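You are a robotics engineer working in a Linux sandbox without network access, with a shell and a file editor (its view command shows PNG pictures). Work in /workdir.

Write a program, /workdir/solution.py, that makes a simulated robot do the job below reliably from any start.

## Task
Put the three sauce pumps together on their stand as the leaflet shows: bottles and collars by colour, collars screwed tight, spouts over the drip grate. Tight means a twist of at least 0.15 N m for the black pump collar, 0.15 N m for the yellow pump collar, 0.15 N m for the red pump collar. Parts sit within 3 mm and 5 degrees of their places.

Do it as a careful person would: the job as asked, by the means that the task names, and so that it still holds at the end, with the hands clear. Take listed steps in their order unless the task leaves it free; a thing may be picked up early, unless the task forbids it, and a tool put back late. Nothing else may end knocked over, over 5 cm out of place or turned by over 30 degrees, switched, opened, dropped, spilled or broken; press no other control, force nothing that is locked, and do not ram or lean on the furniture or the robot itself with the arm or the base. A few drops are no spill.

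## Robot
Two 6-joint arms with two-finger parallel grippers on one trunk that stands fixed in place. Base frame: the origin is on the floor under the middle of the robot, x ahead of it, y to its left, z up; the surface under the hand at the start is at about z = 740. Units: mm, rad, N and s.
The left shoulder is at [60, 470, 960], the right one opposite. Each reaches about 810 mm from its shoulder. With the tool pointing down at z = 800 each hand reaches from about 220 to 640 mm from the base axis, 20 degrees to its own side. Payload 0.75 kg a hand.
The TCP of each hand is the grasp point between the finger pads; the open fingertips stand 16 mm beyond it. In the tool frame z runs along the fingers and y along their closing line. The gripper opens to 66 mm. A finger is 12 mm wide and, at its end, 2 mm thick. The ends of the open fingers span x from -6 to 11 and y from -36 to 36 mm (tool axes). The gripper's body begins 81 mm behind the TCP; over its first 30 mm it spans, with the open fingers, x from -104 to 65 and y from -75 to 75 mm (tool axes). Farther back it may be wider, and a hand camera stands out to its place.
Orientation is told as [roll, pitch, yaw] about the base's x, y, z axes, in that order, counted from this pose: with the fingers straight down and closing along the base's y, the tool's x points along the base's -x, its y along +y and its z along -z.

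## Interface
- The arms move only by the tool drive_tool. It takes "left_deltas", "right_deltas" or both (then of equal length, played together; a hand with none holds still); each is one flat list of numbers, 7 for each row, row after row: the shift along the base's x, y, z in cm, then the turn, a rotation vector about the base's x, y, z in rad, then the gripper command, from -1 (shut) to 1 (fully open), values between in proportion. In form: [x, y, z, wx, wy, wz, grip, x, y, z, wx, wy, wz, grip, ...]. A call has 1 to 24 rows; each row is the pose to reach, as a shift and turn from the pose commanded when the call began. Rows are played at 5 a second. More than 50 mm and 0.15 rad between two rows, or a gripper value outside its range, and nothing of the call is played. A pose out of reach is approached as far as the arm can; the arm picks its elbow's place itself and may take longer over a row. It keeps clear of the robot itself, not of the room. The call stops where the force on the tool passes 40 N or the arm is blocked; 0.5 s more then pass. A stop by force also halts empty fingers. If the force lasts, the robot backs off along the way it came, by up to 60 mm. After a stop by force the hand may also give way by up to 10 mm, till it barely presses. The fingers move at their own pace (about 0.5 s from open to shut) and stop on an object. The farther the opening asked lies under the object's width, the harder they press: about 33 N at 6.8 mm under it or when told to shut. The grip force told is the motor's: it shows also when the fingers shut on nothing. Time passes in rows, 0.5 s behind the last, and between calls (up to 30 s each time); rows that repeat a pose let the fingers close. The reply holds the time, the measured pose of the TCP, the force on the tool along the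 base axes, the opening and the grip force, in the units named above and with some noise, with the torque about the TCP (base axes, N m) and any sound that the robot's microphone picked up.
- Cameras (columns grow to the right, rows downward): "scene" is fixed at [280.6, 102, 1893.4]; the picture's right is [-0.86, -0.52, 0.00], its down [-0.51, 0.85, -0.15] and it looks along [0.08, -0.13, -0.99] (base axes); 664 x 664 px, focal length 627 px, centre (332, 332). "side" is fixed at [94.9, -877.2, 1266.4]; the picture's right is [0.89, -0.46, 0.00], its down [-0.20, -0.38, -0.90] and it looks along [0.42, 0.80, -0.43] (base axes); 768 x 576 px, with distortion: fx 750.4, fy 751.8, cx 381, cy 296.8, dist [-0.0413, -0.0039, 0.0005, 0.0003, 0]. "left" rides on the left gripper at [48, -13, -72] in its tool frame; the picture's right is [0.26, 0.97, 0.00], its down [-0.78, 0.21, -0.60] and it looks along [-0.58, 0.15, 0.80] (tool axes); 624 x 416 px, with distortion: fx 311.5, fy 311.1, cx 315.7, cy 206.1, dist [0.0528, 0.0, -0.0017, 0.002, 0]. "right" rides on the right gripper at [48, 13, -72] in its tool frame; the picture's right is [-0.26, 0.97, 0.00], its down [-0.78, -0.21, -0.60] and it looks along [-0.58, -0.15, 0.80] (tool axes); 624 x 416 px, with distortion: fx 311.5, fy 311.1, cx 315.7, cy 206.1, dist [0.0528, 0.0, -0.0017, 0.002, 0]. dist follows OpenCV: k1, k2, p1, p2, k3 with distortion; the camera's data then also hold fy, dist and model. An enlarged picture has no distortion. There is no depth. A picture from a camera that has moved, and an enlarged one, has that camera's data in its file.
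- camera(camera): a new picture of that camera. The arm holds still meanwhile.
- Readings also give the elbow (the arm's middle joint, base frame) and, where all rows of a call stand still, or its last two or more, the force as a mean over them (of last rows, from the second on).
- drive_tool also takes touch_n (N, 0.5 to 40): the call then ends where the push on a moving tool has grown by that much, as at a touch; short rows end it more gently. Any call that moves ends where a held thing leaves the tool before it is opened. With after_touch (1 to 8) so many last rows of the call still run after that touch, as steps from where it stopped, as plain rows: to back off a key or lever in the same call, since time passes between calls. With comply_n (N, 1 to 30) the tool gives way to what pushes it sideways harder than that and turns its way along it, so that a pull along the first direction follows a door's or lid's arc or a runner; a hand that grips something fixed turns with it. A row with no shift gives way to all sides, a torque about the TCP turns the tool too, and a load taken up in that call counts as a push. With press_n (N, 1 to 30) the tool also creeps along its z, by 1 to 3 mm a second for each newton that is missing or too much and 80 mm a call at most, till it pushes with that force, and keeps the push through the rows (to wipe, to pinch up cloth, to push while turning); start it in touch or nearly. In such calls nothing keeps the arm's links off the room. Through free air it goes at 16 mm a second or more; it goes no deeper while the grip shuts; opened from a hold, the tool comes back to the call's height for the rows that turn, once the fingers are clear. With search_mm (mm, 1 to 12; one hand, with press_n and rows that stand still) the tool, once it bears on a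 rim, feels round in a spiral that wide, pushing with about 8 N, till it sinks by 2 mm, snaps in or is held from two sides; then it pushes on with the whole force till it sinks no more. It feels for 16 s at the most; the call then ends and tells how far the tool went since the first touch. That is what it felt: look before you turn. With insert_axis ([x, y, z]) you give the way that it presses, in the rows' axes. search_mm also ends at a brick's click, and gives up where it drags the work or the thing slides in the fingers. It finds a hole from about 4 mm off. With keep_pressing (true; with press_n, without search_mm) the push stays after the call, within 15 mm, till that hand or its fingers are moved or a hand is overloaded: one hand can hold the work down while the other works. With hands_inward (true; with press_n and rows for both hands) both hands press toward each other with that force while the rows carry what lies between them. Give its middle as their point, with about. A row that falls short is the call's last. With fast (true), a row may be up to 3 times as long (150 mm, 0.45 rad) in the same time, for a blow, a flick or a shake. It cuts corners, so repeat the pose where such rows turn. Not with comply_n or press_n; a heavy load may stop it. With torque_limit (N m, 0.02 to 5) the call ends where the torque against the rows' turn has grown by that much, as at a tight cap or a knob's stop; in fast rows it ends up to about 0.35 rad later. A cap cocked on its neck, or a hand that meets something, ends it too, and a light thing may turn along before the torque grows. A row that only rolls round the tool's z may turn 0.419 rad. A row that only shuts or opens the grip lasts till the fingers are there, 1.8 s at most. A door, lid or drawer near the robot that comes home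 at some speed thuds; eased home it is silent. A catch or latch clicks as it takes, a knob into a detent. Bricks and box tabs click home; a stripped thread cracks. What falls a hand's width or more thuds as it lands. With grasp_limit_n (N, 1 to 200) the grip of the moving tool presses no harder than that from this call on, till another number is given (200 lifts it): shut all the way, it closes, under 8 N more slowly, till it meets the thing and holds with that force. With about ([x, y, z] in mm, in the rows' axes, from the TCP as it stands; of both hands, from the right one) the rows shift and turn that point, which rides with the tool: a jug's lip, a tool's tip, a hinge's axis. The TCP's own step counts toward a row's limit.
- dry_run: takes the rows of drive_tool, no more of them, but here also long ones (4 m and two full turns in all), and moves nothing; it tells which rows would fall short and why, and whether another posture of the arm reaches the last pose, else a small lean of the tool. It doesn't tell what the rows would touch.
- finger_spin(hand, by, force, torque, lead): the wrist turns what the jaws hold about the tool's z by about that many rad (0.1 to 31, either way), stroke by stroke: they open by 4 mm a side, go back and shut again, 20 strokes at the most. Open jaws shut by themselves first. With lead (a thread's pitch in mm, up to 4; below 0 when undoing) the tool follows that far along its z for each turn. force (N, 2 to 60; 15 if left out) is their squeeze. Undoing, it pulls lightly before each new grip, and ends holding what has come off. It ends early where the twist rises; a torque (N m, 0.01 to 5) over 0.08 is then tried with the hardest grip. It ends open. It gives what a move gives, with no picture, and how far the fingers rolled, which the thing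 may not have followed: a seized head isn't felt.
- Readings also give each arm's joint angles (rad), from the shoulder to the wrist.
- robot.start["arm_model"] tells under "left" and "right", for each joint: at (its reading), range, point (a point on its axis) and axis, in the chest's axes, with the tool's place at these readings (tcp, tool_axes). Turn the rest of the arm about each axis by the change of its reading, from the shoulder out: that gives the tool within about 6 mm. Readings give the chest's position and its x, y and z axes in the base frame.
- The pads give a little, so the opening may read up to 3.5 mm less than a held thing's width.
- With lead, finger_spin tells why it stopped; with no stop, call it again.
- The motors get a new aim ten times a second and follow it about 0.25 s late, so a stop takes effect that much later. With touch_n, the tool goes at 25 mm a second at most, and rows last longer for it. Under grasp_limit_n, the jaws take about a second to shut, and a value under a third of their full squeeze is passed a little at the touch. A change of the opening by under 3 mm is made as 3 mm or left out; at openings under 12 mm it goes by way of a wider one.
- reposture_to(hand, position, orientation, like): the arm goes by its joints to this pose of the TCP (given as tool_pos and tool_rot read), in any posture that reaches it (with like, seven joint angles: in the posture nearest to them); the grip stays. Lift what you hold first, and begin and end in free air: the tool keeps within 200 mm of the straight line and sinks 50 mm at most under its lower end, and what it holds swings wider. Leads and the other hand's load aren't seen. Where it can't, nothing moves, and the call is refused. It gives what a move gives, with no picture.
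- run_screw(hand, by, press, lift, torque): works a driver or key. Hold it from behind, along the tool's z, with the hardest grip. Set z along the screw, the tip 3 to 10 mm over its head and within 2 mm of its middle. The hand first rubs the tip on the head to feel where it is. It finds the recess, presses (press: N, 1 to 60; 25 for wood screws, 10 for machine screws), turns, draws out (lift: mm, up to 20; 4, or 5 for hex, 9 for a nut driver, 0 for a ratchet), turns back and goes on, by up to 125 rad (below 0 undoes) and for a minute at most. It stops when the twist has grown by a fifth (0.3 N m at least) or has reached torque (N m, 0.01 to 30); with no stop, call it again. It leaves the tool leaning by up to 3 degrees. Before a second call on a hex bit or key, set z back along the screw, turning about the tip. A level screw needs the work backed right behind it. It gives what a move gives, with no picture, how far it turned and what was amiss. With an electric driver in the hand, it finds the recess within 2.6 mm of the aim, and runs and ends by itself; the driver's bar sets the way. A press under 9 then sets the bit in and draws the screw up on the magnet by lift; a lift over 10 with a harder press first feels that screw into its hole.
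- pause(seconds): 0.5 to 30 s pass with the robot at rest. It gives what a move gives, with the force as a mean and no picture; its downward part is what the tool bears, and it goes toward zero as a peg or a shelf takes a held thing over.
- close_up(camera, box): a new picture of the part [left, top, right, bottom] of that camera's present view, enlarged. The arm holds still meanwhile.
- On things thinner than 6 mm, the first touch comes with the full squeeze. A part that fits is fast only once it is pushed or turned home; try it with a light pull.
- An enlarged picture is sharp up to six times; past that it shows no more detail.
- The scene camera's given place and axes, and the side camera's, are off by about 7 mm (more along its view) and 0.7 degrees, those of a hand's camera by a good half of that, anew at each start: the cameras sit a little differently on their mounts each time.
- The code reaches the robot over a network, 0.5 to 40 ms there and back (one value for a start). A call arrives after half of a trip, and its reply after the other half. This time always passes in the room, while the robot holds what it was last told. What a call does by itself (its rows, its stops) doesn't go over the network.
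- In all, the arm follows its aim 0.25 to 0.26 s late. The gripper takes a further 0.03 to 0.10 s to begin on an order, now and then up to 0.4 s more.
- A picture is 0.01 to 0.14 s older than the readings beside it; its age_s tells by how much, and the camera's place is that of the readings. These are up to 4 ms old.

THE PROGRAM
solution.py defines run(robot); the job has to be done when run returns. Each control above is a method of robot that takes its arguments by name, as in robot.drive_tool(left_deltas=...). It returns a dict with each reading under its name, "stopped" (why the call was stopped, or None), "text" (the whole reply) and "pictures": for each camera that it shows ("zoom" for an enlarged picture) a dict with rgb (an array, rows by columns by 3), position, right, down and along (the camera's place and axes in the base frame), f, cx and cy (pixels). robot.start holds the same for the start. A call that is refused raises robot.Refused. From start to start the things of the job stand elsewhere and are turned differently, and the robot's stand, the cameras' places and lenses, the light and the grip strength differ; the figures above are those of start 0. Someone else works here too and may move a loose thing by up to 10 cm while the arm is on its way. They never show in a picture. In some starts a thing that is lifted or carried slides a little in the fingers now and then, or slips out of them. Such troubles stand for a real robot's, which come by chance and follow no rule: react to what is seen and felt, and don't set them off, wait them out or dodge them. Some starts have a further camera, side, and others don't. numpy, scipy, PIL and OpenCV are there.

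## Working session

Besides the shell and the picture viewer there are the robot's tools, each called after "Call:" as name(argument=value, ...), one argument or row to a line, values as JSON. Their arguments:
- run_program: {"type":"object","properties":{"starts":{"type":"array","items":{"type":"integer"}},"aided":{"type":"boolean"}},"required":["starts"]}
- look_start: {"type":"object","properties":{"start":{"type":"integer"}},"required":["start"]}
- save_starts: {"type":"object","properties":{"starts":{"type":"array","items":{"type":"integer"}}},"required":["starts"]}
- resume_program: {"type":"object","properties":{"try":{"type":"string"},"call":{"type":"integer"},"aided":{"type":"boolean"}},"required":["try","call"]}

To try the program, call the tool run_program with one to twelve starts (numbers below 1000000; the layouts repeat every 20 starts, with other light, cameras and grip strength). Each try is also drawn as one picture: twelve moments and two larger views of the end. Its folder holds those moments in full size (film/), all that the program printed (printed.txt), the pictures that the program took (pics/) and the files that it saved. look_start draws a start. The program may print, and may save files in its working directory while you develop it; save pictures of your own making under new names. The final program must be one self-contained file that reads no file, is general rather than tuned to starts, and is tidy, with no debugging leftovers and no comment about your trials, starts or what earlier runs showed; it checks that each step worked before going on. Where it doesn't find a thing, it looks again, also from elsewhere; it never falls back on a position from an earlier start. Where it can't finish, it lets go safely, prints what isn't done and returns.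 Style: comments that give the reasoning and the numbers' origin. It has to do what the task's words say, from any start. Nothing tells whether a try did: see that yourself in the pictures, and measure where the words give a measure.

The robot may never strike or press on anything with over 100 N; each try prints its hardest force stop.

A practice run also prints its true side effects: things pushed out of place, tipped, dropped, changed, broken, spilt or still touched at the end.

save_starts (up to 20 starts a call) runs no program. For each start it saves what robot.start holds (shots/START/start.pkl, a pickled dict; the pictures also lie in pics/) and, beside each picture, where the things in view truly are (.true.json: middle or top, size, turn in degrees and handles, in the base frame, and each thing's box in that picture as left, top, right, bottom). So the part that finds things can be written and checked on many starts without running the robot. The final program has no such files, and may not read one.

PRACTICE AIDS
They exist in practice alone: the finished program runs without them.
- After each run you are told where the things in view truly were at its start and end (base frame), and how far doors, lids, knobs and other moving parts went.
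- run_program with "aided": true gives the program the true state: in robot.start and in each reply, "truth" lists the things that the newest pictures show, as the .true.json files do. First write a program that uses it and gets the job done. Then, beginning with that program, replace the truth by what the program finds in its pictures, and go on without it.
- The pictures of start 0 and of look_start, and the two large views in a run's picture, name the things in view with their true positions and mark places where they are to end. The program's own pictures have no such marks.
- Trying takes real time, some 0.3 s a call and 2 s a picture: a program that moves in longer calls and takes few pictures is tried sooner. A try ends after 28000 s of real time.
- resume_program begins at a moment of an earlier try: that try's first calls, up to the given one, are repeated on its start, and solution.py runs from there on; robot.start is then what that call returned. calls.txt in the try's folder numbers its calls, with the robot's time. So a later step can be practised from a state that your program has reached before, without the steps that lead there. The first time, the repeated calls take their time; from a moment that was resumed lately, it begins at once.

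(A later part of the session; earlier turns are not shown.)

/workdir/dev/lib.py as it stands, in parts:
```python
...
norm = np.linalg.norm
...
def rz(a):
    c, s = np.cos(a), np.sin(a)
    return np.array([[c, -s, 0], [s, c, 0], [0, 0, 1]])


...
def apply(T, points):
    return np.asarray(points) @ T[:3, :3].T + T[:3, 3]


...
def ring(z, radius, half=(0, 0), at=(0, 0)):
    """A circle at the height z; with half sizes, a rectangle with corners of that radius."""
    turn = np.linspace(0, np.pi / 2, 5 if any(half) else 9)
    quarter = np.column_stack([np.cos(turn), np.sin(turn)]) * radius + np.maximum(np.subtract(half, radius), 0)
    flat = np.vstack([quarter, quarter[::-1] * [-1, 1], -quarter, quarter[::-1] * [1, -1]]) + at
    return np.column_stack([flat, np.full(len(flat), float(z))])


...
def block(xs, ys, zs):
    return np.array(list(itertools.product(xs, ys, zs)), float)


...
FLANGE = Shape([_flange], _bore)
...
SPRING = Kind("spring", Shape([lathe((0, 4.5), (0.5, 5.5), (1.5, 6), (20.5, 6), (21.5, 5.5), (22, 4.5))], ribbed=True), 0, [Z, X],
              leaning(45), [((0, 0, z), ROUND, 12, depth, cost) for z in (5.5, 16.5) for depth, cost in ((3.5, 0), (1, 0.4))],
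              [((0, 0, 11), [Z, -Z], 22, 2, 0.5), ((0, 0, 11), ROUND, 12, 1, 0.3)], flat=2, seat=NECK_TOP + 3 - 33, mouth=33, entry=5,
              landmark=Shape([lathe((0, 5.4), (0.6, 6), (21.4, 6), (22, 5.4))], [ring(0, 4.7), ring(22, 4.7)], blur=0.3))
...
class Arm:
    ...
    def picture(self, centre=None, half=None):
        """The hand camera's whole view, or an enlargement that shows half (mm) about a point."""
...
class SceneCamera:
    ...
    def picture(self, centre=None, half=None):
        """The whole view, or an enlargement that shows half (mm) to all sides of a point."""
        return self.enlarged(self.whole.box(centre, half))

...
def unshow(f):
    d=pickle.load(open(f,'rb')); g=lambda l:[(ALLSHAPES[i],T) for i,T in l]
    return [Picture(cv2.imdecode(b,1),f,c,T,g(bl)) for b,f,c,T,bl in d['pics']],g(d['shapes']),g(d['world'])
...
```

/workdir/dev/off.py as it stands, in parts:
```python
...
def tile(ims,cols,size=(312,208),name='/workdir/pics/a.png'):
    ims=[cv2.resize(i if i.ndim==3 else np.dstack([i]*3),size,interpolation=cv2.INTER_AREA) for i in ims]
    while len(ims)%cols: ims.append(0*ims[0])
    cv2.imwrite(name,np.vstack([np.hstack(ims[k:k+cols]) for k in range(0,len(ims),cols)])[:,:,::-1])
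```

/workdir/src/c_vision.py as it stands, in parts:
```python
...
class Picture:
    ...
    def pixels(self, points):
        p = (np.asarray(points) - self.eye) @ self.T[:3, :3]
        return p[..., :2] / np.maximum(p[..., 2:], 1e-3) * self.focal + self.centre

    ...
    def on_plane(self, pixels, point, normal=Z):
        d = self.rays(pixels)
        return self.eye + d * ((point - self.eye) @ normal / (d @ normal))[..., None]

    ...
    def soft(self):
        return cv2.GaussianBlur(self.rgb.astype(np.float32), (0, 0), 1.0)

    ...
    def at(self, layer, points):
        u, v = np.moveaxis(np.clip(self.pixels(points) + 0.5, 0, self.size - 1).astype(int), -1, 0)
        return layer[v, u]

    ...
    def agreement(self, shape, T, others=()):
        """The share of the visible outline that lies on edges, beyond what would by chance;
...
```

```bash
cd /workdir; cat src/d_arm.py; cat dev/off.py; grep -h "floor" runs/06*/log.txt | awk '{print $NF}' | sort -n | uniq -c
```

```text
# ---------------------------------------------------------------------------
# Moving an arm
# ---------------------------------------------------------------------------

OPEN, EMPTY = 66.0, 0.6  # the widest opening, and the most that fingers shut on nothing read
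TRACE = []


class Arm:
    """One arm. Poses given to it and told by it are true ones: the calibration supplies the
    offsets between the motors' readings and the links, and the place of the hand's camera.
    What error is left is put down to the shoulder's place, and corrected at each close look."""

    def __init__(self, robot, hand):
        self.robot, self.hand = robot, hand
        self.base = self.base_at_stand = SHOULDER[hand]
        self.offsets = np.zeros(6)
        self.read(robot.start)
        self.lag = np.zeros(6)  # command minus reading, joint by joint,
        self.sure = 0           # and for how many more calls that may be trusted
        self.way = np.zeros(6)  # the side to which each joint's play is taken up
        self.opening = OPEN     # the opening asked for
        self.load = None        # the thing in the fingers,
        self.grasp = None       # the tool's pose in its frame,
        self.held = 0.0         # and the opening read on it
        self.lens = Picture.of(robot.start["pictures"][hand], told_pose(robot.start["pictures"][hand]))
        self.told_mount = inverse(forward(self.base, self.motors)) @ self.lens.T
        self.mount = self.told_mount
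        self.aim = np.zeros(6), np.eye(3)  # a posture, and the turn that its last picture needed

    def read(self, reply):
        """The tool's place is told more finely than the joints, so the two are merged."""
        hand = self.hand
        q = np.array(reply[hand + "_joint angles"], float)[[0, 1, 3, 4, 5, 6]] * MIRROR[hand]
        told = pose(reply[hand + "_tool_pos"], Rotation.from_euler("xyz", reply[hand + "_tool_rot"]).as_matrix() @ DOWN)
        self.motors = self.motors_for(told, q)
        self.width = reply[hand + "_width"]
        self.reply = reply

    def motors_for(self, told, q):
        weight = np.r_[[10.0] * 3, [1000.0] * 3]  # one over the steps of 0.1 mm and 1 mrad
        A = np.vstack([jacobian(q) * weight[:, None], 300 * np.eye(6)])
        b = np.r_[gap(forward(SHOULDER[self.hand], q), told) * weight, np.zeros(6)]
        return q + np.linalg.lstsq(A, b, rcond=None)[0]

    @property
    def q(self):
        return self.motors + self.offsets

    @property
    def tool(self):
        return forward(self.base, self.q)

    @property
    def carried(self):
        return self.tool @ inverse(self.grasp)

    def body(self, q=None, opening=None):
        """The shapes and poses of the forearm, the gripper and its load."""
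        forearm, tool = links(self.base, self.q if q is None else q)
        load = [(self.load.shape, tool @ inverse(self.grasp))] if self.load else []
        return [(ARM_TUBE, forearm), *gripper(tool, self.width if opening is None else opening), *load]

    def play(self, q):
        """By how much the command leads a joint that has moved backward and forward, as measured
        with small steps in many postures. The shoulder's share grows with the reach that it bears,
        and the wrist sags with the lever of the hand's weight, which acts 110 mm behind the TCP."""
        reach, levers = norm(apply(forward(0, q), Z * -100)[:2]), jacobian(q, Z * -110)[2] * [0, 0, 0, 1, 1, 0]
        return ([[-3, -5 - 0.081 * reach, -12.5, -2.5, -4, -2.5], [3, 5.5 - 0.0195 * reach, 0, 2.5, 1.5, 3]] + 0.08 * levers) / 1000

    def commands(self, path):
        """The motor commands that take the links through these joint vectors. A row that taking
        up the play would make too long (50 mm, 0.15 rad) is split."""
        lag, before, out = self.lag, self.q, [self.motors + self.lag]
        for q in path:
            back, ahead = self.play(q)
            # A step of under 1.5 mrad does not call for all of the play to be taken up.
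            share = np.clip(np.abs(q - before) / 0.0015, 0, 1) ** 2
            lag = lag + share * (np.where(q > before, ahead, back) - lag)
            command, before = q - self.offsets + lag, q
            step = gap(forward(0, out[-1]), forward(0, command))
            out += list(np.linspace(out[-1], command, 2 + int(max(norm(step[:3]) / 47, norm(step[3:]) / 0.14)))[1:])
        return out[1:]

    def rows(self, commands):
        start = forward(0, self.motors + self.lag)
        steps = [gap(start, forward(0, q)) for q in commands]
        return [float(v) for step in steps for v in (*step[:3] / 10, *step[3:], np.clip(2 * self.opening / OPEN - 1, -1, 1))]

    def played(self, reply, last_command):
        """Book a call. Where it ended early, the command rests about where the arm does."""
        self.read(reply)
        if reply["stopped"] or "out of reach" in reply["text"] or np.abs(last_command - self.motors).max() > 0.15:
            self.lag, self.sure = np.zeros(6), 0
        else:
            self.lag, self.sure = last_command - self.motors, max(self.sure - 1, 0)

    def make_sure(self):
        """Rows count from the command, which no reading tells, and so their small errors add up.
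        A move to a given pose fixes it. In free air only."""
        if not self.sure:
            command = self.motors + self.lag
            told = forward(SHOULDER[self.hand], command)
            with contextlib.suppress(self.robot.Refused):
                reply = self.robot.reposture_to(hand=self.hand, position=told[:3, 3].tolist(),
                                                orientation=Rotation.from_matrix(told[:3, :3] @ DOWN).as_euler("xyz").tolist(),
                                                like=np.insert(self.motors * MIRROR[self.hand], 2, 0).tolist())
                self.sure = 30
                note("  resync", self.hand, np.subtract(reply[self.hand + "_tool_pos"], self.reply[self.hand + "_tool_pos"]), self.lag * 1000)
                self.played(reply, command)

    def drive(self, commands, opening=None, **options):
        """Play motor commands in calls of up to 24 rows."""
        self.opening = self.opening if opening is None else opening
        for first in range(0, len(commands), 24):
            part = commands[first:first + 24]
            reply = self.robot.drive_tool(**{self.hand + "_deltas": self.rows(part)}, **options)
            self.played(reply, part[-1])
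            self.heed(reply)

    def heed(self, reply):
        if self.load and self.width < self.held - 2.5:
            self.held = self.width
            raise Trouble(f"the {self.load.name} has slipped: the fingers are at {self.width} mm")
        if reply["stopped"] or "out of reach" in reply["text"]:
            raise Trouble(reply["stopped"] or f"the {self.hand} arm fell short")

    def spaced(self, corners, pace=1.0):
        """Joint vectors along these corners, spaced for rows: at most 38 mm and 0.11 rad, which
        leaves room under the limits for the play to be taken up, and with shorter steps at both
        ends so that the soft arm does not swing."""
        dense = [self.q]
        for q in corners:
            dense += list(np.linspace(dense[-1], q, 2 + int(np.abs(q - dense[-1]).max() / 0.1))[1:])
        tools = [forward(0, q) for q in dense]
        length = [0.0]
        for i in range(1, len(dense)):
            step = gap(tools[i - 1], tools[i])
            length.append(length[-1] + 1e-9 + max(norm(step[:3]) / 38, norm(step[3:]) / 0.11,
                                                  np.abs(dense[i] - dense[i - 1]).max() / 0.22) / pace)
        total = length[-1]
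        if total < 0.4:
            return [dense[-1]]
        middle = np.linspace(0, total, 1 + int(np.ceil(total)))
        at = np.r_[middle[1] * 0.35, middle[1:-1], total - middle[1] * 0.35, total]
        return list(np.column_stack([np.interp(at, length, column) for column in np.transpose(dense)]))

    def follow(self, corners, pace=1.0, opening=None, **options):
        path = [self.q, *self.spaced(corners, pace)]
        self.way = np.sign(path[-1] - path[-2]) * (np.abs(path[-1] - path[-2]) > 0.001)
        self.drive(self.commands(path[1:]), opening, **options)

    def line(self, T, start=None):
        """Joint vectors along the straight way to T; None where the arm cannot follow it."""
        q = self.q if start is None else start
        origin = forward(self.base, q)
        step = gap(origin, T)
        count = 1 + int(max(norm(step[:3]) / 15, norm(step[3:]) / 0.1))
        path = []
        for i in range(1, count + 1):
            before, q = q, posture_near(self.base, nudged(origin, step * i / count), q)
            if not workable(q, -0.03) or np.abs(q - before).max() > 0.6:
                return None
            path.append(q)
        return path

    def straight(self, T, pace=1.0, opening=None, **options):
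        path = self.line(T)
        if path is None:
            raise Trouble(f"the {self.hand} arm cannot go straight to {np.round(T[:3, 3])}")
        self.follow(path, pace, opening, **options)

    def nudge(self, step, rows=1):
        """Move the command by a small step, leaving the play as it is taken up."""
        command = self.motors + self.lag
        path = posture_near(0, np.array([nudged(forward(0, command), step * k / rows) for k in range(1, rows + 1)]), command)
        self.drive([q for q in path if q[2] > BENT - 0.05])

    def wiggle(self, shifts, turns=0.0):
        """Go through these small shifts, and turns about the vertical, from where the tool is. Those that
        would stretch the elbow are left out: there its friction reads as a force that stops the arm."""
        tools = [nudged(self.tool, np.r_[shift, Z * turn]) for shift, turn in zip(shifts, np.broadcast_to(turns, len(shifts)))]
        self.way = np.zeros(6)
        self.drive(self.commands([q for q in posture_near(self.base, np.array(tools), self.q) if q[2] > BENT]))

    def relax(self):
        """Put the command in the middle of the play. The arm stays where it is; but at the play's
        edge it would press on, and would sag by a centimetre as soon as it was shaken."""
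        self.way = np.zeros(6)
        self.drive([self.motors + self.play(self.q).mean(0)])

    def rise(self, height):
        """Up by the shoulder alone, which the arm can do even at the end of its reach."""
        self.follow([self.q - np.eye(6)[1] * height / norm((self.tool[:3, 3] - self.base)[:2])], pace=0.4)

    def lift(self, height):
        """Straight up if it can; else by the shoulder, and then an elbow that is stretched is bent."""
        if path := self.line(shifted(self.tool, Z * height)):
            self.follow(path, pace=0.4)
        else:
            self.rise(height)
            self.follow([self.q + max(BENT + 0.15 - self.q[2], 0) * np.array([0, -0.6, 1, 0, -0.4, 0])], pace=0.4)

    def roll(self, to):
        """Turn the last joint alone, for which a row may be 0.419 rad long."""
        command, by = self.motors + self.lag, to - self.q[5]
        self.drive([command + np.eye(6)[5] * a for a in np.linspace(0, by, 2 + int(abs(by) / 0.4))[1:]])

    @property
    def pressing(self):
        """How far (mm) the command leads the tool beyond the joints' play; each mm presses with about 2 N."""
        return jacobian(self.q)[:3] @ (self.lag - np.clip(self.lag, *self.play(self.q)))

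    @property
    def borne(self):
        return self.reply[self.hand + "_wrist_force"][2]

    def inch(self, shift, point, way, stride):
        """A small step of a point of the tool: this shift, and a stride along the way. Turning
        the shoulder or the elbow back jolts the tool, so the stride is varied to avoid that.
        A joint that must turn back has most of its play taken up first."""
        weight = np.r_[1, 1, 1, 100, 100, 100]
        J = jacobian(self.q, point) * weight[:, None]
        strides = stride * np.array([1, 1.3, 0.7, 1.6, 2])
        steps = (shift + np.outer(strides, np.r_[way, 0, 0, 0])) * weight @ np.linalg.solve(J.T @ J + 10 * np.eye(6), J.T).T
        turnings = (np.sign(steps) != self.way) & (np.abs(steps) * norm(J, axis=0) > 0.2)
        best = (turnings @ [0, 3, 1, 0, 0, 0]).argmin()
        step, turning, (back, ahead) = steps[best], turnings[best], self.play(self.q)
        change = step + turning * 0.85 * (np.where(step > 0, ahead, back) - self.lag)
        self.way = np.where(turning, np.sign(step), self.way)
        rows = 1 + int(norm(J @ change) / 12)
        self.drive(list(self.motors + self.lag + np.linspace(0, 1, rows + 1)[1:, None] * change))

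    def close_in(self, T, point=(0, 0, 0), way=-Z, stride=2.5, touch=0.0):
        """Inch along a way till the tool is at T, steering a point of it onto the line that leads there.
        Each call is carried out to about 0.4 mm, anew every time, so only part of a miss is corrected.
        It ends early where something holds the tool back, and tells how far was left to go. The play
        is uncertain by 4 mm, so that is heeded sooner in the last stretch (touch), where it is expected.
        Near its base the arm is stiff, and the force tells sooner; friction reads as up to 7 N of it."""
        limit = 7 + np.clip(self.pressing @ way, 0, 8)
        for step in range(60):
            miss = gap(self.tool @ pose(point), T @ pose(point))
            left = miss[:3] @ way
            TRACE.append(np.r_[-miss, self.q, self.lag, self.way, self.borne, self.pressing @ way])
            if left < 0.7 or self.pressing @ way > (3 if left < touch else limit) or (step and self.borne > 14):
                break
            aside, turn = miss[:3] - left * way, miss[3:] * np.clip(norm(miss[3:]) / 0.015, 0, 0.7)
            self.inch(np.r_[aside * np.clip(norm(aside) / 1.5, 0.5, 0.85), turn], point, way, min(left, stride))
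        return left

    def grip(self, opening, **options):
        self.drive([self.motors + self.lag], opening, **options)

    def picture(self, centre=None, half=None):
        """The hand camera's whole view, or an enlargement that shows half (mm) about a point."""
        self.lens.T = self.tool @ self.mount
        shot = self.robot.close_up(camera=self.hand, box=self.lens.box(centre, half))["pictures"]["zoom"]
        # The arm creeps a little between calls; the picture's own pose tells where it was.
        motors = self.motors_for(told_pose(shot) @ inverse(self.told_mount), self.motors)
        self.lag, self.motors = self.lag + self.motors - motors, motors
        picture = Picture.of(shot, self.tool @ self.mount, fingers(self.tool, self.width))
        picture.motors, picture.hand = motors, self.hand
        return picture


def follow_together(moves):
    """Both arms go through their joint vectors at once; moves maps each arm to its corners."""
    plans = {arm: arm.commands(arm.spaced(corners)) for arm, corners in moves.items()}
    count = max(map(len, plans.values())) + 1
    plans = {arm: plan + plan[-1:] * (count - len(plan)) for arm, plan in plans.items()}
    for first in range(0, count, 24):
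        parts = {arm: plan[first:first + 24] for arm, plan in plans.items()}
        reply = next(iter(moves)).robot.drive_tool(**{arm.hand + "_deltas": arm.rows(part) for arm, part in parts.items()})
        for arm, part in parts.items():
            arm.played(reply, part[-1])
        for arm in parts:
            arm.heed(reply)


def parked(hand):
    """Folded and turned outward, where the arm hides nothing on the table from the scene camera."""
    return np.array([1.3 * SIDE[hand], -0.4, 1.95, 0.0, 1.59, 0.0])
import sys,glob; sys.path.insert(0,'/workdir/dev')
from lib import *
import lib
lib.note=lambda *a:None
def state(run,call):
    fs=sorted(glob.glob(f'/workdir/runs/{run}/state/*.pkl')); f=[f for f in fs if int(os.path.basename(f)[:4])<=call][-1]
    job,e=restore(None,f); job.truth=pickle.load(open(f,'rb'))['truth']; return job,e
def topview(job,extra=(),name='/workdir/pics/a.png',lo=(150,-650),hi=(900,700),s=1.0):
    im=np.full((int((hi[0]-lo[0])*s),int((hi[1]-lo[1])*s),3),255,np.uint8)
    for k,(sh,T) in enumerate([*job.world.shapes(),*extra]):
        for h in sh.hulls:
            p=apply(T,h.points); px=np.int32(np.c_[hi[1]-p[:,1],hi[0]-p[:,0]]*s)
            cv2.polylines(im,[cv2.convexHull(px)],True,(0,0,0) if k<len(job.world.shapes()) else (0,0,255))
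    cv2.imwrite(name,im)
LAYOUTS=[f'050_start{40+k}' for k in range(10)]+[f'049_start{30+k}' for k in range(10)]
def truthname(t): return {'stand':'sauce stand','gutter':'drip gutter','grate':'drip grate','bottle':f'{t.colour} sauce bottle','collar':f'{t.colour} pump collar'}.get(t.kind.name,'pump '+t.kind.name)
def compare(job,truth):
    out=[]
    w=job.world; off=None
    for t in [w.stand,*w.parts]:
        c=[i for i in truth if i['name']==truthname(t)]
        if t.T is None: out.append((t.name,'lost')); continue
        if not c: continue
        i=min(c,key=lambda i:norm(np.subtract(i['centre'],t.middle)[:2])); d=np.subtract(i['centre'],t.middle); tilt=np.degrees(angle(t.T[:3,2],Z))
        if t.kind is SPRING: tilt=min(tilt,180-tilt); i=dict(i,tilt=min(i['tilt'],180-i['tilt']))
        if norm(d[:2])>22 or abs(d[2])>7 or abs(tilt-i['tilt'])>14: out.append((t.name,np.round(d).tolist(),round(tilt),i['tilt'],round(float(t.score),2)))
    return out
LOOKS=[f'051_start{k}' for k in (60,61,62,65,67,69,73,74,75,77)]
def unpack(p):
    b,f,c,T,bl=p; return Picture(cv2.imdecode(b,1),f,c,T.copy(),[(ALLSHAPES[i],M) for i,M in bl])
def looks(run):
    job,_=state(run,999); d=pickle.load(open(f'/workdir/runs/{run}/looks.pkl','rb')); return job,d
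def tile(ims,cols,size=(312,208),name='/workdir/pics/a.png'):
    ims=[cv2.resize(i if i.ndim==3 else np.dstack([i]*3),size,interpolation=cv2.INTER_AREA) for i in ims]
    while len(ims)%cols: ims.append(0*ims[0])
    cv2.imwrite(name,np.vstack([np.hstack(ims[k:k+cols]) for k in range(0,len(ims),cols)])[:,:,::-1])
      1 0.2
      1 0.9
      1 2.0
      1 3.1
      3 3.2
      4 3.3
      8 3.4
     11 3.5
      5 3.6
      2 3.7
      1 3.8
      1 4.1
      1 5.4
      1 5.6
      1 5.8
      1 6.0
```

```bash
cd /workdir; sed -n 851,930p runs/063_start160/log.txt | cut -c1-260; sed -n '/def unshow/,/^def /p' dev/*.py | head -30; ls runs/063_start160/state runs/063_start160/show | tail -60 | tr '\n' ' '
```

```text
[1400 t2042 c257] take head right cost 1.54 tool [ 409.75 -513.75  761.23] [-0.03  0.34 -0.94] grasp [-9.68  1.71 33.98] 32.0 0.0
[1402 t2052 c258] recheck head 0.51 [ 0.03  0.51 -2.02 -1.66  0.05 -0.2 ]
[1402 t2052 c258]   both [ 0.07  0.49 -1.53 -1.75 -0.5  -0.05]
[1408 t2057 c258]   miss -0.8 [ 0.2  -0.41  0.73  0.   -0.   -0.  ]
[1409 t2058 c258]   width 10.6 of 12.0
[1413 t2066 c258]   register right red bottle 0.0 [-0.  0.  0.] [0. 0. 0.]
[1413 t2066 c258] observer 2.562971431203214
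[1413 t2066 c259] observer 4.25446988819683
[1413 t2066 c259] CHECKPOINT above 1413
[1416 t2074 c259]   register left red bottle 0.63 [ 1.04  4.1  -1.72] [-0.61  0.08  0.07]
[1416 t2074 c259]   register left red collar 0.61 [ 0.01  0.16 -0.06] [0. 0. 0.]
[1418 t2077 c259]   register left red bottle 0.48 [ 2.2  -1.06  3.81] [-0.49  0.06 -0.1 ]
[1418 t2077 c259]   register left red collar 0.55 [ 0.47 -0.01 -0.09] [ 0. -0. -0.]
[1418 t2077 c259]   locate head [0.64 0.64 0.64 0.64] [-5.44  2.87 -1.32 -0.74  3.51 -0.22]
[1418 t2077 c259] sight head to seat [  6.88  -6.76 -42.91   0.18  -3.16   0.27]
[1423 t2081 c259]   register left red bottle 0.44 [-0.83  0.26  0.22] [-0.02  0.   -0.01]
[1423 t2081 c259]   register left red collar 0.56 [ 0.48 -0.15 -0.08] [ 0. -0.  0.]
[1425 t2085 c260]   register left red bottle 0.59 [-2.53  3.37 -0.36] [-0.19 -0.15  0.67]
[1425 t2085 c260]   register left red collar 0.34 [-0.23 -0.25  0.08] [ 0. -0.  0.]
[1425 t2085 c260]   locate head [0.47 0.5  0.47 0.5 ] [-2.34 -1.3   1.6  -0.08  0.1   1.33]
[1425 t2085 c260] sight head to seat [  2.47   1.99 -34.62   0.19   0.28  -1.16]
[1435 t2092 c260]   down -0.1 [(-2.5, -2.0, 13.6, 1), (-1.5, -1.2, 11.7, -1), (-1.1, 0.3, 10.5, 0), (0.3, 0.5, 9.3, 1), (1.4, -0.0, 7.2, 0), (0.5, -0.3, 5.5, 0), (0.0, -0.6, 2.0, 1), (-0.3, -0.9, 0.6, 0), (-0.2, -0.7, -2.4, 0), (-0.2, -0.3, -3.5, 0), (-0.0, -0
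[1436 t2092 c260]   register left red bottle 0.6 [-0.03  0.61 -0.52] [-0.05 -0.02  0.  ]
[1436 t2092 c260]   register left red collar 0.28 [-0.36 -0.28  0.08] [ 0. -0. -0.]
[1438 t2096 c260]   register left red bottle 0.45 [ 2.24 -3.46  1.22] [-0.33 -0.16 -0.4 ]
[1438 t2096 c260]   register left red collar 0.47 [ 0.38 -0.32 -0.02] [ 0. -0.  0.]
[1438 t2096 c260]   locate head [0.42 0.59 0.42 0.59] [-0.42  0.    0.47 -0.06  0.09  0.33]
[1438 t2096 c260] sight head to seat [  0.45   0.24 -15.32   0.33  -0.15  -0.34]
[1438 t2096 c260]   depth 5.7
[1438 t2096 c260] CHECKPOINT in 1438
[1442 t2099 c260]   register left red bottle 0.68 [-0.47 -0.08 -0.27] [ 0.01  0.06 -0.08]
[1442 t2099 c260]   register left red collar 0.54 [ 0.69  0.17 -0.12] [ 0.  0. -0.]
[1444 t2103 c261]   register left red bottle 0.6 [-2.09  3.88 -0.76] [-0.31 -0.12  0.02]
[1444 t2103 c261]   register left red collar 0.32 [-0.25 -0.   -0.02] [-0. -0. -0.]
[1444 t2103 c261]   locate head [0.21 0.07 0.21 0.07] [ 3.43 -1.86 -3.84 -4.37  1.09 -7.33]
[1444 t2103 c261]   locate head [0.19 0.07 0.19 0.07] [ 4.23 -1.75 -4.25 -4.02 -1.15 -6.55]
[1444 t2103 c261] check head 0.21 [ 3.43 -1.86 -3.84 -4.37  1.09 -7.33]
[1444 t2103 c261] TROUBLE fit_part the head has not stayed where it was put ['fit_part', 'advance', 'insert', 'put_in', 'see_home', 'check']
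[1461 t2112 c273] survey stand:0.58 rack:0.69 board:0.53 head:0.25
[1461 t2112 c273] plans [('right', 4.09)]
[1462 t2126 c274]   resync right [-3.  -0.9  2.8] [-16.18 -22.57 -12.77  -0.58   2.25 -18.23]
[1467 t2140 c278]   identify [0.11 0.11 0.11 0.11 0.11 0.1  0.1  0.09]
[1469 t2146 c284]   identify [0.11 0.11 0.11 0.11 0.1  0.09 0.09 0.09]
[1469 t2146 c284] look head right 3 0.11 [ 522.43 -196.    801.79] [-0.04 -1.    0.04] [ 11.24 -18.5   -8.45 -22.6   35.91  71.7 ]
[1469 t2146 c284] TROUBLE fit_part the head is not where it was seen ['fit_part', 'advance', 'fetch', 'look_at', 'miss']
[1486 t2163 c299] survey stand:0.58 rack:0.69 board:0.53 head:0.32
[1486 t2163 c300] plans [('left', 4.13)]
[1492 t2195 c304]   identify [0.09 0.08 0.05 0.05 0.05 0.05 0.05 0.04]
[1494 t2201 c311]   identify [0.03 0.03 0.03 0.03 0.02 0.02 0.02 0.02]
[1494 t2201 c311] look head left 3 0.03 [553.93 305.91 790.64] [0.49 0.48 0.73] [  48.03   -7.46  -67.69  -36.08 -162.92  -24.52]
[1494 t2201 c311] TROUBLE fit_part the head is not where it was seen ['fit_part', 'advance', 'fetch', 'look_at', 'miss']
[1510 t2215 c316] survey stand:0.58 rack:0.69 board:0.53 head:0.34
[1510 t2215 c318] plans [None]
[1516 t2238 c322]   identify [0.04 0.03 0.02 0.02 0.   0.   0.   0.  ]
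[1519 t2252 c330]   identify [0.02 0.02 0.01 0.01 0.01 0.01 0.   0.  ]
[1519 t2252 c330] look head left 3 0.02 [550.57 371.13 791.49] [ 0.75 -0.19  0.64] [ 46.24  27.4   -0.72 -49.77 -23.27 -30.9 ]
[1519 t2252 c330] TROUBLE fit_part the head is not where it was seen ['fit_part', 'advance', 'fetch', 'look_at', 'miss']
[1535 t2266 c335] survey stand:0.58 rack:0.69 board:0.53 head:0.36
[1535 t2266 c336] plans [('left', 9.57)]
[1540 t2284 c341]   identify [0.02 0.01 0.   0.   0.   0.   0.   0.  ]
[1543 t2296 c348]   identify [0.01 0.01 0.01 0.   0.   0.   0.   0.  ]
[1543 t2296 c348] look head left 3 0.01 [505.7  379.02 797.16] [0.27 0.78 0.56] [-42.99  58.48   7.89  33.65 136.78  45.11]
[1543 t2296 c348] TROUBLE fit_part the head is not where it was seen ['fit_part', 'advance', 'fetch', 'look_at', 'miss']
[1559 t2309 c353] survey stand:0.58 rack:0.69 board:0.53 head:0.35
[1559 t2309 c355] plans [('left', 9.03)]
[1560 t2317 c355]   resync left [2.1 1.6 2.1] [-13.98 -22.6   -8.67   9.36 -12.67 -21.76]
[1564 t2325 c359]   identify [0.03 0.03 0.   0.   0.   0.   0.   0.  ]
[1566 t2333 c365]   identify [0.02 0.02 0.   0.   0.   0.   0.   0.  ]
[1566 t2333 c365] look head left 3 0.02 [442.27 397.45 759.95] [-1.   -0.03  0.05] [ 49.5  108.55   3.41  -7.34   1.76  99.93]
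[1566 t2333 c365] TROUBLE fit_part the head is not where it was seen ['fit_part', 'advance', 'fetch', 'look_at', 'miss']
[1583 t2350 c370] survey stand:0.58 rack:0.69 board:0.53 head:0.32
[1583 t2350 c370] plans [('left', 2.44)]
[1588 t2367 c374]   identify [0.03 0.03 0.02 0.02 0.02 0.01 0.01 0.  ]
[1590 t2375 c381]   identify [0.02 0.02 0.01 0.01 0.01 0.01 0.01 0.  ]
[1590 t2375 c381] look head left 3 0.02 [529.65 351.41 788.27] [ 0.99 -0.12  0.09] [-27.72  50.69   5.19  -6.76   5.63 172.47]
[1590 t2375 c381] TROUBLE fit_part the head is not where it was seen ['fit_part', 'advance', 'fetch', 'look_at', 'miss']
[1590 t2375 c381] GIVEUP 
[1593 t2389 c381] END [('head', 'red')]
def unshow(f):
    d=pickle.load(open(f,'rb')); g=lambda l:[(ALLSHAPES[i],T) for i,T in l]
    return [Picture(cv2.imdecode(b,1),f,c,T,g(bl)) for b,f,c,T,bl in d['pics']],g(d['shapes']),g(d['world'])
def checkpoint(job,name,**extra):
def unshow(f):
    d=pickle.load(open(f,'rb')); g=lambda l:[(ALLSHAPES[i],T) for i,T in l]
    return [Picture(cv2.imdecode(b,1),f,c,T,g(bl)) for b,f,c,T,bl in d['pics']],g(d['shapes']),g(d['world'])
def checkpoint(job,name,**extra):
1543_look.jpg 1543_look.pkl 1566_look.jpg 1566_look.pkl 1590_look.jpg 1590_look.pkl  runs/063_start160/state: 0027_prepare.pkl 0048_take_stock.pkl 0068_above.pkl 0092_in.pkl 0099_gutter-None.pkl 0119_above.pkl 0141_in.pkl 0148_grate-None.pkl 0248_above.pkl 0284_in.pkl 0289_bottle-black.pkl 0307_above.pkl 0347_in.pkl 0356_bottle-yellow.pkl 0378_above.pkl 0397_in.pkl 0402_bottle-red.pkl 0422_above.pkl 0442_in.pkl 0447_barrel-black.pkl 0465_above.pkl 0494_in.pkl 0500_barrel-yellow.pkl 0520_above.pkl 0544_in.pkl 0549_barrel-red.pkl 0569_above.pkl 0629_in.pkl 0639_spring-black.pkl 0658_above.pkl 0681_in.pkl 0690_spring-yellow.pkl 0707_above.pkl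 0725_in.pkl 0735_spring-red.pkl 0764_above.pkl 0792_in.pkl 0850_collar-black.pkl 0894_above.pkl 1002_in.pkl 1071_collar-yellow.pkl 1094_above.pkl 1171_in.pkl 1230_collar-red.pkl 1248_above.pkl 1281_in.pkl 1307_head-black.pkl 1330_above.pkl 1367_in.pkl 1396_head-yellow.pkl 1413_above.pkl 1438_in.pkl 
```

```bash
cd /workdir; grep -n "TROUBLE\|check spring\|floor\|take spring\|depth\|down" runs/063_start161/log.txt | cut -c1-240 | sed -n '/take spring/,$p' | head -70; grep -h "floor" runs/06*/log.txt | cut -c1-60 | awk '$NF>3.65'
```

```text
325:[583 t785 c147] take spring right cost 1.12 tool [ 394.76 -281.11  776.94] [ 0.02 -0.34 -0.94] grasp [ 0.    2.4  28.93] 32.0 0.0
326:[586 t798 c147] recheck spring 0.78 [ 0.11 -0.32 -0.37 -0.59 -1.02  0.01]
346:[616 t836 c148]   down 11.2 [(0.8, -0.2, 10.4, 7), (-1.4, -0.7, 7.2, 4), (-0.0, 3.9, 9.5, 4), (0.8, 2.5, 6.1, 1), (0.4, 1.3, 4.3, 1), (-0.4, -1.6, 1.3, 1), (0.4, 2.8, 2.2, 7), (3.0, 5.0, 2.4, 5), (2.4, 2.3, 1.2, 5)]
353:[618 t836 c149]   depth -0.9
361:[623 t841 c149]   depth -6.4
369:[628 t847 c150]   depth -11.7
377:[633 t853 c150]   depth -21.2
390:[643 t861 c151]   down 8.0 [(1.3, 1.9, 9.1, 9), (-3.6, -2.7, -2.9, 2), (-0.2, -1.8, -3.0, 3)]
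397:[645 t861 c152]   depth 3.5
404:[650 t864 c152] check spring 0.15 [ 0.09 -1.62 14.08 -4.96 -2.8   0.53]
407:[654 t877 c153]   floor black 0.11 3.4
415:[661 t895 c161] take spring right cost 0.4 tool [ 414.04 -222.34  776.33] [ 0.09 -0.49 -0.87] grasp [-4.45 -0.78 28.33] 32.0 0.0
416:[664 t908 c162] recheck spring 0.75 [-0.46 -3.37  0.66 -4.31 -0.59  0.01]
430:[677 t928 c163] TROUBLE fit_part the right arm cannot go straight to [393. 101. 899.] ['fit_part', 'advance', 'insert', 'put_in', 'straight']
431:[680 t932 c163] TROUBLE fit_part the spring cannot be put in as it is held ['fit_part', 'advance', 'insert']
433:[698 t942 c167] TROUBLE fit_part the spring cannot be put in as it is held ['fit_part', 'advance', 'insert']
438:[742 t984 c175]   floor yellow 0.08 5.8
444:[749 t1003 c184] take spring right cost 0.85 tool [ 410.66 -202.42  776.33] [-0.46  0.2  -0.87] grasp [ 1.55  4.25 28.33] 32.0 0.0
445:[752 t1018 c185] recheck spring 0.75 [-1.79  0.88  1.    0.41  0.93  0.  ]
465:[780 t1052 c187]   down 7.6 [(0.8, -0.4, 10.4, 0), (-2.0, -1.0, 4.8, 0), (0.4, 0.9, 4.2, 1), (-1.3, 1.5, 1.9, 0), (-1.3, 1.5, 1.4, 1), (-1.2, 1.5, 1.4, 1), (-0.6, 1.8, 1.5, 2), (0.1, 2.2, 1.6, 5)]
472:[782 t1052 c187]   depth -0.7
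480:[796 t1065 c188]   depth 2.5
488:[806 t1074 c188]   depth 3.2
496:[818 t1083 c189]   depth 4.2
503:[823 t1087 c189] check spring 0.36 [-1.07  2.34 18.38 14.13  8.65  1.12]
506:[828 t1104 c190]   floor yellow 0.09 2.0
507:[828 t1104 c190] TROUBLE fit_part the spring has not stayed where it was put ['fit_part', 'advance', 'insert', 'put_in', 'see_home', 'check']
511:[849 t1127 c195]   floor yellow 0.1 4.1
519:[854 t1136 c203] take spring right cost 0.62 tool [ 360.01 -495.36  764.8 ] [-0.61  0.2  -0.77] grasp [ 1.66  9.42 24.79] 32.0 0.0
520:[856 t1145 c204] recheck spring 0.71 [-1.74  0.3  -0.38  0.49  0.21 -0.01]
540:[888 t1183 c205]   down 4.8 [(-1.1, 0.4, 12.1, 0), (1.4, 1.1, 12.9, 3), (-0.8, -0.2, 6.0, 1), (-0.5, -0.8, 4.9, 0), (-0.3, -0.7, 2.5, 0), (1.5, 0.9, 4.0, 0), (-0.1, 0.0, -0.4, 1), (-0.5, -0.6, -1.9, 0), (-0.9, 0.3, -3.4, 0), (-0.2, -0.6
547:[890 t1183 c206]   depth 8.1
554:[895 t1187 c206] check spring 0.5 [ 1.51  1.62 13.33  2.78 -2.03 -0.2 ]
557:[899 t1199 c207]   floor red 0.12 3.4
582:[937 t1245 c212]   down 6.4 [(1.5, -0.8, 14.0, 0), (-0.7, -0.5, 14.2, 0), (0.6, -1.1, 12.4, 0), (1.2, -1.3, 12.5, 1), (-0.2, 1.0, 9.3, 1), (0.5, -0.0, 6.8, 0), (1.0, -0.3, 5.8, 0), (0.6, -0.6, 3.5, 1), (0.2, 0.2, 0.9, 0), (-0.0, 0.3, -0
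641:[1045 t1393 c220]   down 12.5 [(-0.9, -0.4, 12.3, 1), (-0.7, -2.1, 9.8, 1), (-2.1, -2.0, 7.6, 0), (-2.0, -1.9, 7.2, 2), (-2.2, -2.2, 5.9, 2), (-1.9, -2.5, 5.2, 4), (-1.6, -2.7, 4.3, 6), (-1.8, -2.5, 3.0, 7), (-1.7, -2.4, 3.0, 9)]
652:[1097 t1447 c220]   depth -2.7
661:[1115 t1459 c221]   down 8.4 [(-0.2, -0.6, 12.5, 1), (0.6, 0.5, 9.7, 2), (0.6, -1.1, 7.6, 2), (-0.5, -0.6, 5.1, 2), (-0.3, 0.1, 3.9, 1), (-0.2, -0.0, 3.4, 1), (-0.4, 0.5, 0.5, 0), (0.1, 0.4, -0.7, 1), (0.6, -0.1, -1.1, 3)]
717:[1215 t1600 c227]   down 9.5 [(-2.0, 0.8, 12.6, 0), (2.3, -0.8, 10.6, 0), (1.6, -0.6, 4.4, -1), (0.9, -0.2, 2.8, -1), (-1.0, -0.5, 0.8, -1), (-0.3, -1.1, 0.4, 1), (0.5, -1.5, 0.3, 3), (1.2, -1.3, 0.0, 3)]
780:[1325 t1759 c242]   down 4.3 [(1.9, -1.7, 9.9, 3), (1.6, -1.3, 6.5, 1), (0.7, 1.3, 6.4, -2), (-0.2, 2.9, 6.2, 1), (0.7, 1.8, 2.9, 2), (1.0, 0.5, 1.3, 2), (1.3, -0.0, 0.0, 2), (-0.7, 0.1, -2.8, 2), (-0.6, -0.3, -7.7, 2), (-0.1, 1.9, -6.7
787:[1328 t1763 c242]   depth 15.4
829:[1394 t1860 c251]   down -0.2 [(-0.9, -0.9, 12.2, 0), (0.6, -0.6, 9.5, 0), (0.1, -0.6, 8.4, 0), (-0.8, 0.2, 5.3, -1), (0.0, 0.2, 3.6, 0), (0.4, -0.4, 0.3, 0), (0.5, -0.0, -0.1, 0), (0.3, -0.3, -4.1, 0), (0.1, -0.5, -4.9, -1), (-0.2, 0.5
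836:[1396 t1860 c251]   depth 18.1
845:[1401 t1863 c252] TROUBLE fit_part the head has not stayed where it was put ['fit_part', 'advance', 'insert', 'put_in', 'see_home', 'check']
873:[1467 t1965 c303]   down 29.6 [(-0.7, 1.9, 17.2, 10), (-1.2, -0.2, 17.2, 2), (0.4, 0.2, 17.3, 2), (0.4, 0.0, 17.4, 3), (1.3, 0.3, 17.2, 5), (-0.0, 0.3, 17.0, 5), (0.2, 0.2, 16.8, 6), (0.3, 0.3, 16.8, 8), (0.8, 0.8, 16.8, 10), (1.1, 1.0,
880:[1469 t1965 c304]   depth -17.0
888:[1482 t1976 c304]   depth -16.8
896:[1493 t1986 c305]   depth -17.2
904:[1508 t1999 c305]   depth -17.1
917:[1523 t2010 c306]   down 30.0 [(-1.3, 0.9, 17.2, 8), (-0.5, 0.6, 17.3, 8), (1.1, 1.3, 17.2, 8), (0.6, 0.9, 17.1, 10), (0.6, 0.8, 17.1, 12), (0.5, 0.7, 17.1, 14), (1.0, 0.7, 17.0, 16)]
924:[1525 t2010 c306]   depth -17.2
932:[1543 t2025 c307]   depth -17.6
940:[1553 t2035 c307]   depth -17.7
948:[1567 t2047 c308]   depth -17.6
961:[1582 t2057 c309]   down 30.6 [(-0.5, 1.2, 17.6, 11), (-0.3, 0.4, 17.6, 11), (-0.1, 0.3, 17.5, 12), (0.3, 0.9, 17.6, 12), (0.5, 1.0, 17.7, 14), (0.7, 1.1, 17.6, 16)]
968:[1584 t2057 c309]   depth -17.6
976:[1597 t2069 c310]   depth -17.8
984:[1609 t2080 c310]   depth -17.8
992:[1620 t2090 c311]   depth -17.8
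1005:[1637 t2102 c312]   down 29.8 [(-0.0, 1.6, 17.8, 8), (0.9, -0.2, 18.4, 9), (0.6, 2.0, 18.3, 6), (0.7, 2.2, 18.4, 8), (0.6, 1.3, 18.2, 10), (0.3, 0.3, 18.2, 12), (0.2, 1.0, 17.9, 14), (-0.4, 0.9, 17.8, 17)]
1012:[1639 t2102 c312]   depth -17.9
1020:[1650 t2112 c312]   depth -18.1
1028:[1662 t2123 c313]   depth -18.1
1036:[1674 t2134 c313]   depth -18.1
1049:[1689 t2144 c314]   down 29.9 [(-0.6, 0.8, 17.8, 11), (0.8, 0.6, 18.0, 8), (1.3, 1.0, 18.1, 8), (1.6, 1.2, 17.9, 10), (1.4, 0.6, 17.7, 13), (0.2, 0.9, 17.9, 16)]
1056:[1691 t2144 c315]   depth -17.9
1064:[1703 t2155 c315]   depth -18.0
1072:[1713 t2164 c316]   depth -18.2
1080:[1725 t2175 c316]   depth -18.4
1093:[1741 t2186 c317]   down 30.3 [(-0.2, 1.2, 18.3, 10), (0.7, 1.1, 18.2, 12), (0.6, 1.1, 18.3, 13), (0.2, 1.0, 18.1, 12), (-0.6, 1.2, 18.2, 12), (-0.4, 1.1, 18.2, 14), (-0.0, 1.1, 18.3, 17)]
[579 t775 c138]   floor black 0.13 5.6
[742 t984 c175]   floor yellow 0.08 5.8
[849 t1127 c195]   floor yellow 0.1 4.1
[1075 t1615 c240]   floor yellow 0.09 3.8
[1104 t1664 c253]   floor red 0.11 6.0
[824 t1173 c196]   floor yellow 0.1 3.7
[944 t1414 c218]   floor yellow 0.12 5.4
[1103 t1656 c247]   floor red 0.12 3.7
```

```bash
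cd /workdir; grep -n "def striped" -A22 src/c_vision.py; grep -n "def agreement" -A22 src/c_vision.py; cat > dev/t20.py <<'E'
from off import *
fs=sorted(glob.glob('/workdir/runs/06[0-9]*/show/*bore.pkl'))
ims=[]
for f in fs:
    pics,shapes,world=unshow(f); picture=pics[0]; T=shapes[0][1]
    mouth=apply(T,Z*93)
    grey, cells = picture.soft.mean(2) + 5, np.arange(-9, 9, 0.2)
    floor = mouth + block(cells, cells, [-SPRING.mouth]).reshape(len(cells), -1, 3)
    through = norm(picture.on_plane(picture.pixels(floor), mouth) - mouth, axis=-1) < 7
    level = cv2.medianBlur(picture.at(grey, floor), 5)
    fl=picture.at(grey, mouth + ring(0, 10))
    dark = level < min(1.45 * np.percentile(level[through], 10), 0.4 * np.median(fl))
    d=cv2.distanceTransform(np.pad(np.uint8(through & dark), 1), cv2.DIST_L2, 5)
    i,j=np.unravel_index(d.argmax(),d.shape)
    area=(through&dark).sum()*0.04
    rr=[picture.at(grey, mouth + np.array([rz(a)@X*r for a in np.arange(0,6.28,0.05)])) for r in (8.5,10,11.5)]
    rough=[np.percentile(np.abs(x/np.median(x)-1),90) for x in rr]
    print(len(ims),f[14:26],f[-13:-9],'r %.1f'%(0.2*d.max()),'c',(np.array([i,j])*0.2-9.2).round(1),'areaR %.1f'%np.sqrt(area/np.pi),'rough',np.round(rough,2),'flange %.2f'%picture.agreement(FLANGE,T))
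    c=picture.pixels(mouth).astype(int); h=int(norm(picture.pixels(mouth+X*22)-picture.pixels(mouth)))
    im=picture.rgb[max(c[1]-h,0):c[1]+h,max(c[0]-h,0):c[0]+h].copy(); im=cv2.resize(im,(150,150)); cv2.putText(im,str(len(ims)),(2,14),0,0.5,(255,0,0),1); ims.append(im)
tile(ims,9,(150,150))
E
cd dev; python t20.py
```

```text
127:    def striped(self, point):
128-        """From 0 to 1, where there are stripes as fine as a coil's at that distance: closing them
129-        over and opening them up, both by the coil's pitch of 3 mm, give different pictures."""
130-        pitch = int(3 * self.scale(point)) | 1
131-        if pitch not in self.stripes:
132-            level = cv2.GaussianBlur(np.log(self.rgb.astype(np.float32) + 25), (0, 0), max(pitch / 20, 0.6))
133-            disc = cv2.getStructuringElement(cv2.MORPH_ELLIPSE, (pitch, pitch))
134-            depth = (cv2.morphologyEx(level, cv2.MORPH_CLOSE, disc) - cv2.morphologyEx(level, cv2.MORPH_OPEN, disc)).mean(2)
135-            grain = np.median(depth[::3, ::3])
136-            self.stripes[pitch] = cv2.GaussianBlur(np.clip((depth - 1.5 * grain) / (0.06 + grain), 0, 1), (0, 0), pitch / 5)
137-        return self.stripes[pitch]
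138-
139-    def at(self, layer, points):
140-        u, v = np.moveaxis(np.clip(self.pixels(points) + 0.5, 0, self.size - 1).astype(int), -1, 0)
141-        return layer[v, u]
142-
143-    def visible(self, shape, T, others, count):
144-        """Those of so many edge points (base frame) that show, and the edges' normals in the picture."""
145-        points, along = shape.outline(apply(inverse(T), self.eye), count)
146-        points, along = apply(T, points), along @ T[:3, :3].T
147-        seen = self.inside(self.pixels(points), 3)
148-        seen[seen] = ~hidden(points[seen], self.eye, [*self.blockers, *others])
149-        points, along = points[seen], along[seen]
163:    def agreement(self, shape, T, others=()):
164-        """The share of the visible outline that lies on edges, beyond what would by chance;
165-        for a coil, how much more striped it is within than around."""
166-        points, normals = self.outline(shape, T, others, 300)
167-        middle = apply(T, shape.middle)
168-        if len(points) < 50:
169-            return 0.0
170-        if shape.ribbed:
171-            return self.at(self.striped(middle), middle + (points - middle) * PROBES[0, :, None, None]).mean(1) @ PROBES[1]
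172-        scale = self.scale(middle)
173-        aside = np.array([0, -3.5, -2, 2, 3.5])[:, None, None] * max(scale, 2)
174-        at = np.clip(self.pixels(points) + aside * normals + 0.5, 0, self.size - 1).astype(int)
175-        near = self.nearest[direction_bins(normals), at[..., 1], at[..., 0]] / 4
176-        on = np.exp(-0.5 * (near / np.hypot(1.1, 0.3 * scale)) ** 2).mean(1)
177-        return on[0] - 0.6 * on[1:].mean()
178-
179-    def evidence(self, shape, T, others=()):
180-        """The agreement, weighted so that of two poses the one that explains more edges wins."""
181-        length = len(self.visible(shape, T, others, 300)[0]) / 300 * shape.showing(apply(inverse(T), self.eye))[-1]
182-        return self.agreement(shape, T, others) * min(length / shape.radius / (5 if shape.ribbed else 9), 1.5) ** 0.4
183-
184-    def offsets(self, pixels, normals, reach):
185-        """How far along each normal the most telling edge within reach lies, and how clear it is."""
0 063_start160 0639 r 3.2 c [1.6 1. ] areaR 3.6 rough [0.1  0.12 0.15] flange 0.37
1 063_start160 0690 r 3.5 c [0.6 1. ] areaR 3.9 rough [0.01 0.01 0.01] flange 0.61
2 063_start160 0735 r 3.5 c [ 1.2 -1.2] areaR 3.8 rough [0.03 0.03 0.03] flange 0.52
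3 063_start161 0579 r 5.6 c [-1.  -0.6] areaR 6.1 rough [0.01 0.01 0.01] flange 0.41
4 063_start161 0654 r 3.4 c [-2.  -0.8] areaR 3.7 rough [0.01 0.01 0.01] flange 0.42
5 063_start161 0742 r 5.8 c [ 0.6 -0.8] areaR 6.2 rough [0.02 0.02 0.02] flange 0.56
6 063_start161 0828 r 2.0 c [-3.   3.2] areaR 4.1 rough [0.27 0.32 0.32] flange 0.53
7 063_start161 0849 r 4.2 c [-0.2  2.2] areaR 5.5 rough [0.5  0.5  0.49] flange 0.58
8 063_start161 0899 r 3.4 c [ 2.4 -0.2] areaR 3.7 rough [0.01 0.01 0.01] flange 0.67
9 063_start163 1011 r 3.1 c [0.4 2.6] areaR 3.5 rough [0.1  0.11 0.13] flange 0.51
10 063_start163 1075 r 3.8 c [ 0.2 -0.2] areaR 4.0 rough [0.02 0.03 0.03] flange 0.62
11 063_start163 1104 r 6.0 c [-1.  -0.2] areaR 6.4 rough [0.02 0.02 0.03] flange 0.50
12 063_start163 1149 r 3.3 c [-0.6 -0.8] areaR 3.6 rough [0.01 0.01 0.01] flange 0.55
13 063_start164 0756 r 3.5 c [ 1.  -1.2] areaR 3.8 rough [0.01 0.01 0.01] flange 0.60
14 063_start164 0805 r 3.6 c [0.2 1. ] areaR 3.9 rough [0.01 0.02 0.03] flange 0.56
15 063_start164 0865 r 3.5 c [-1.4 -1.2] areaR 3.8 rough [0.02 0.01 0.02] flange 0.54
16 063_start165 0729 r 0.2 c [-4.4 -2. ] areaR 0.4 rough [0.33 0.29 0.46] flange 0.36
17 063_start165 0777 r 3.5 c [-0.8  0.4] areaR 3.8 rough [0.01 0.01 0.01] flange 0.44
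18 063_start165 0824 r 3.7 c [-0.6 -0.6] areaR 3.8 rough [0.01 0.01 0.01] flange 0.59
19 063_start165 0870 r 3.2 c [-1.8 -0.2] areaR 3.6 rough [0.01 0.01 0.01] flange 0.65
20 063_start166 0594 r 3.2 c [-0.6  1.2] areaR 3.6 rough [0.02 0.01 0.01] flange 0.41
21 063_start166 0640 r 3.6 c [ 0.2 -1. ] areaR 3.9 rough [0.01 0.01 0.01] flange 0.61
22 063_start166 0686 r 3.5 c [ 0.4 -1. ] areaR 3.9 rough [0.1  0.12 0.14] flange 0.45
23 063_start168 0749 r 3.3 c [0.4 0.8] areaR 3.7 rough [0.01 0.01 0.01] flange 0.72
24 063_start168 0799 r 3.4 c [-1.6 -0.2] areaR 3.7 rough [0.03 0.04 0.04] flange 0.61
25 063_start168 0851 r 3.6 c [ 1.  -0.6] areaR 3.9 rough [0.32 0.35 0.37] flange 0.45
26 063_start170 0654 r 0.9 c [ 1.2 -0.8] areaR 2.8 rough [0.49 0.38 0.29] flange 0.33
27 063_start170 0714 r 3.4 c [-0.4  0.6] areaR 3.8 rough [0.01 0.01 0.01] flange 0.47
28 063_start170 0766 r 3.3 c [-2.  -0.4] areaR 3.6 rough [0.01 0.01 0.01] flange 0.43
29 063_start170 0822 r 3.4 c [-0.8 -1.2] areaR 3.7 rough [0.01 0.01 0.01] flange 0.51
30 063_start172 0673 r 3.5 c [ 0.  -0.2] areaR 3.8 rough [0.01 0.01 0.01] flange 0.40
31 063_start172 0728 r 3.4 c [-0.8 -1.2] areaR 3.8 rough [0.02 0.02 0.02] flange 0.58
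32 063_start172 0775 r 3.3 c [-1.  0.] areaR 3.7 rough [0.01 0.01 0.01] flange 0.51
33 063_start173 0856 r 3.5 c [1.6 0.6] areaR 3.9 rough [0.14 0.17 0.2 ] flange 0.54
34 063_start173 0944 r 5.4 c [ 1.2 -1.2] areaR 6.0 rough [0.01 0.02 0.02] flange 0.57
35 063_start173 0999 r 3.5 c [1.  0.4] areaR 3.8 rough [0.06 0.08 0.09] flange 0.47
36 063_start173 1103 r 3.7 c [-0.6 -0.2] areaR 4.0 rough [0.02 0.03 0.04] flange 0.43
37 063_start175 0645 r 3.6 c [-0.8  0. ] areaR 3.9 rough [0.01 0.02 0.02] flange 0.36
38 063_start175 0698 r 3.4 c [-0.2  0.6] areaR 3.8 rough [0.18 0.2  0.21] flange 0.63
39 063_start175 0747 r 3.4 c [-0.8  1.8] areaR 3.7 rough [0. 0. 0.] flange 0.61
40 063_start179 0732 r 3.5 c [-0.6 -0.8] areaR 4.0 rough [0.01 0.02 0.02] flange 0.42
41 063_start179 0783 r 3.5 c [ 1.  -0.2] areaR 3.8 rough [0.05 0.05 0.05] flange 0.56
42 063_start179 0876 r 3.6 c [ 0.8 -0.8] areaR 3.9 rough [0.01 0.01 0.01] flange 0.48
```

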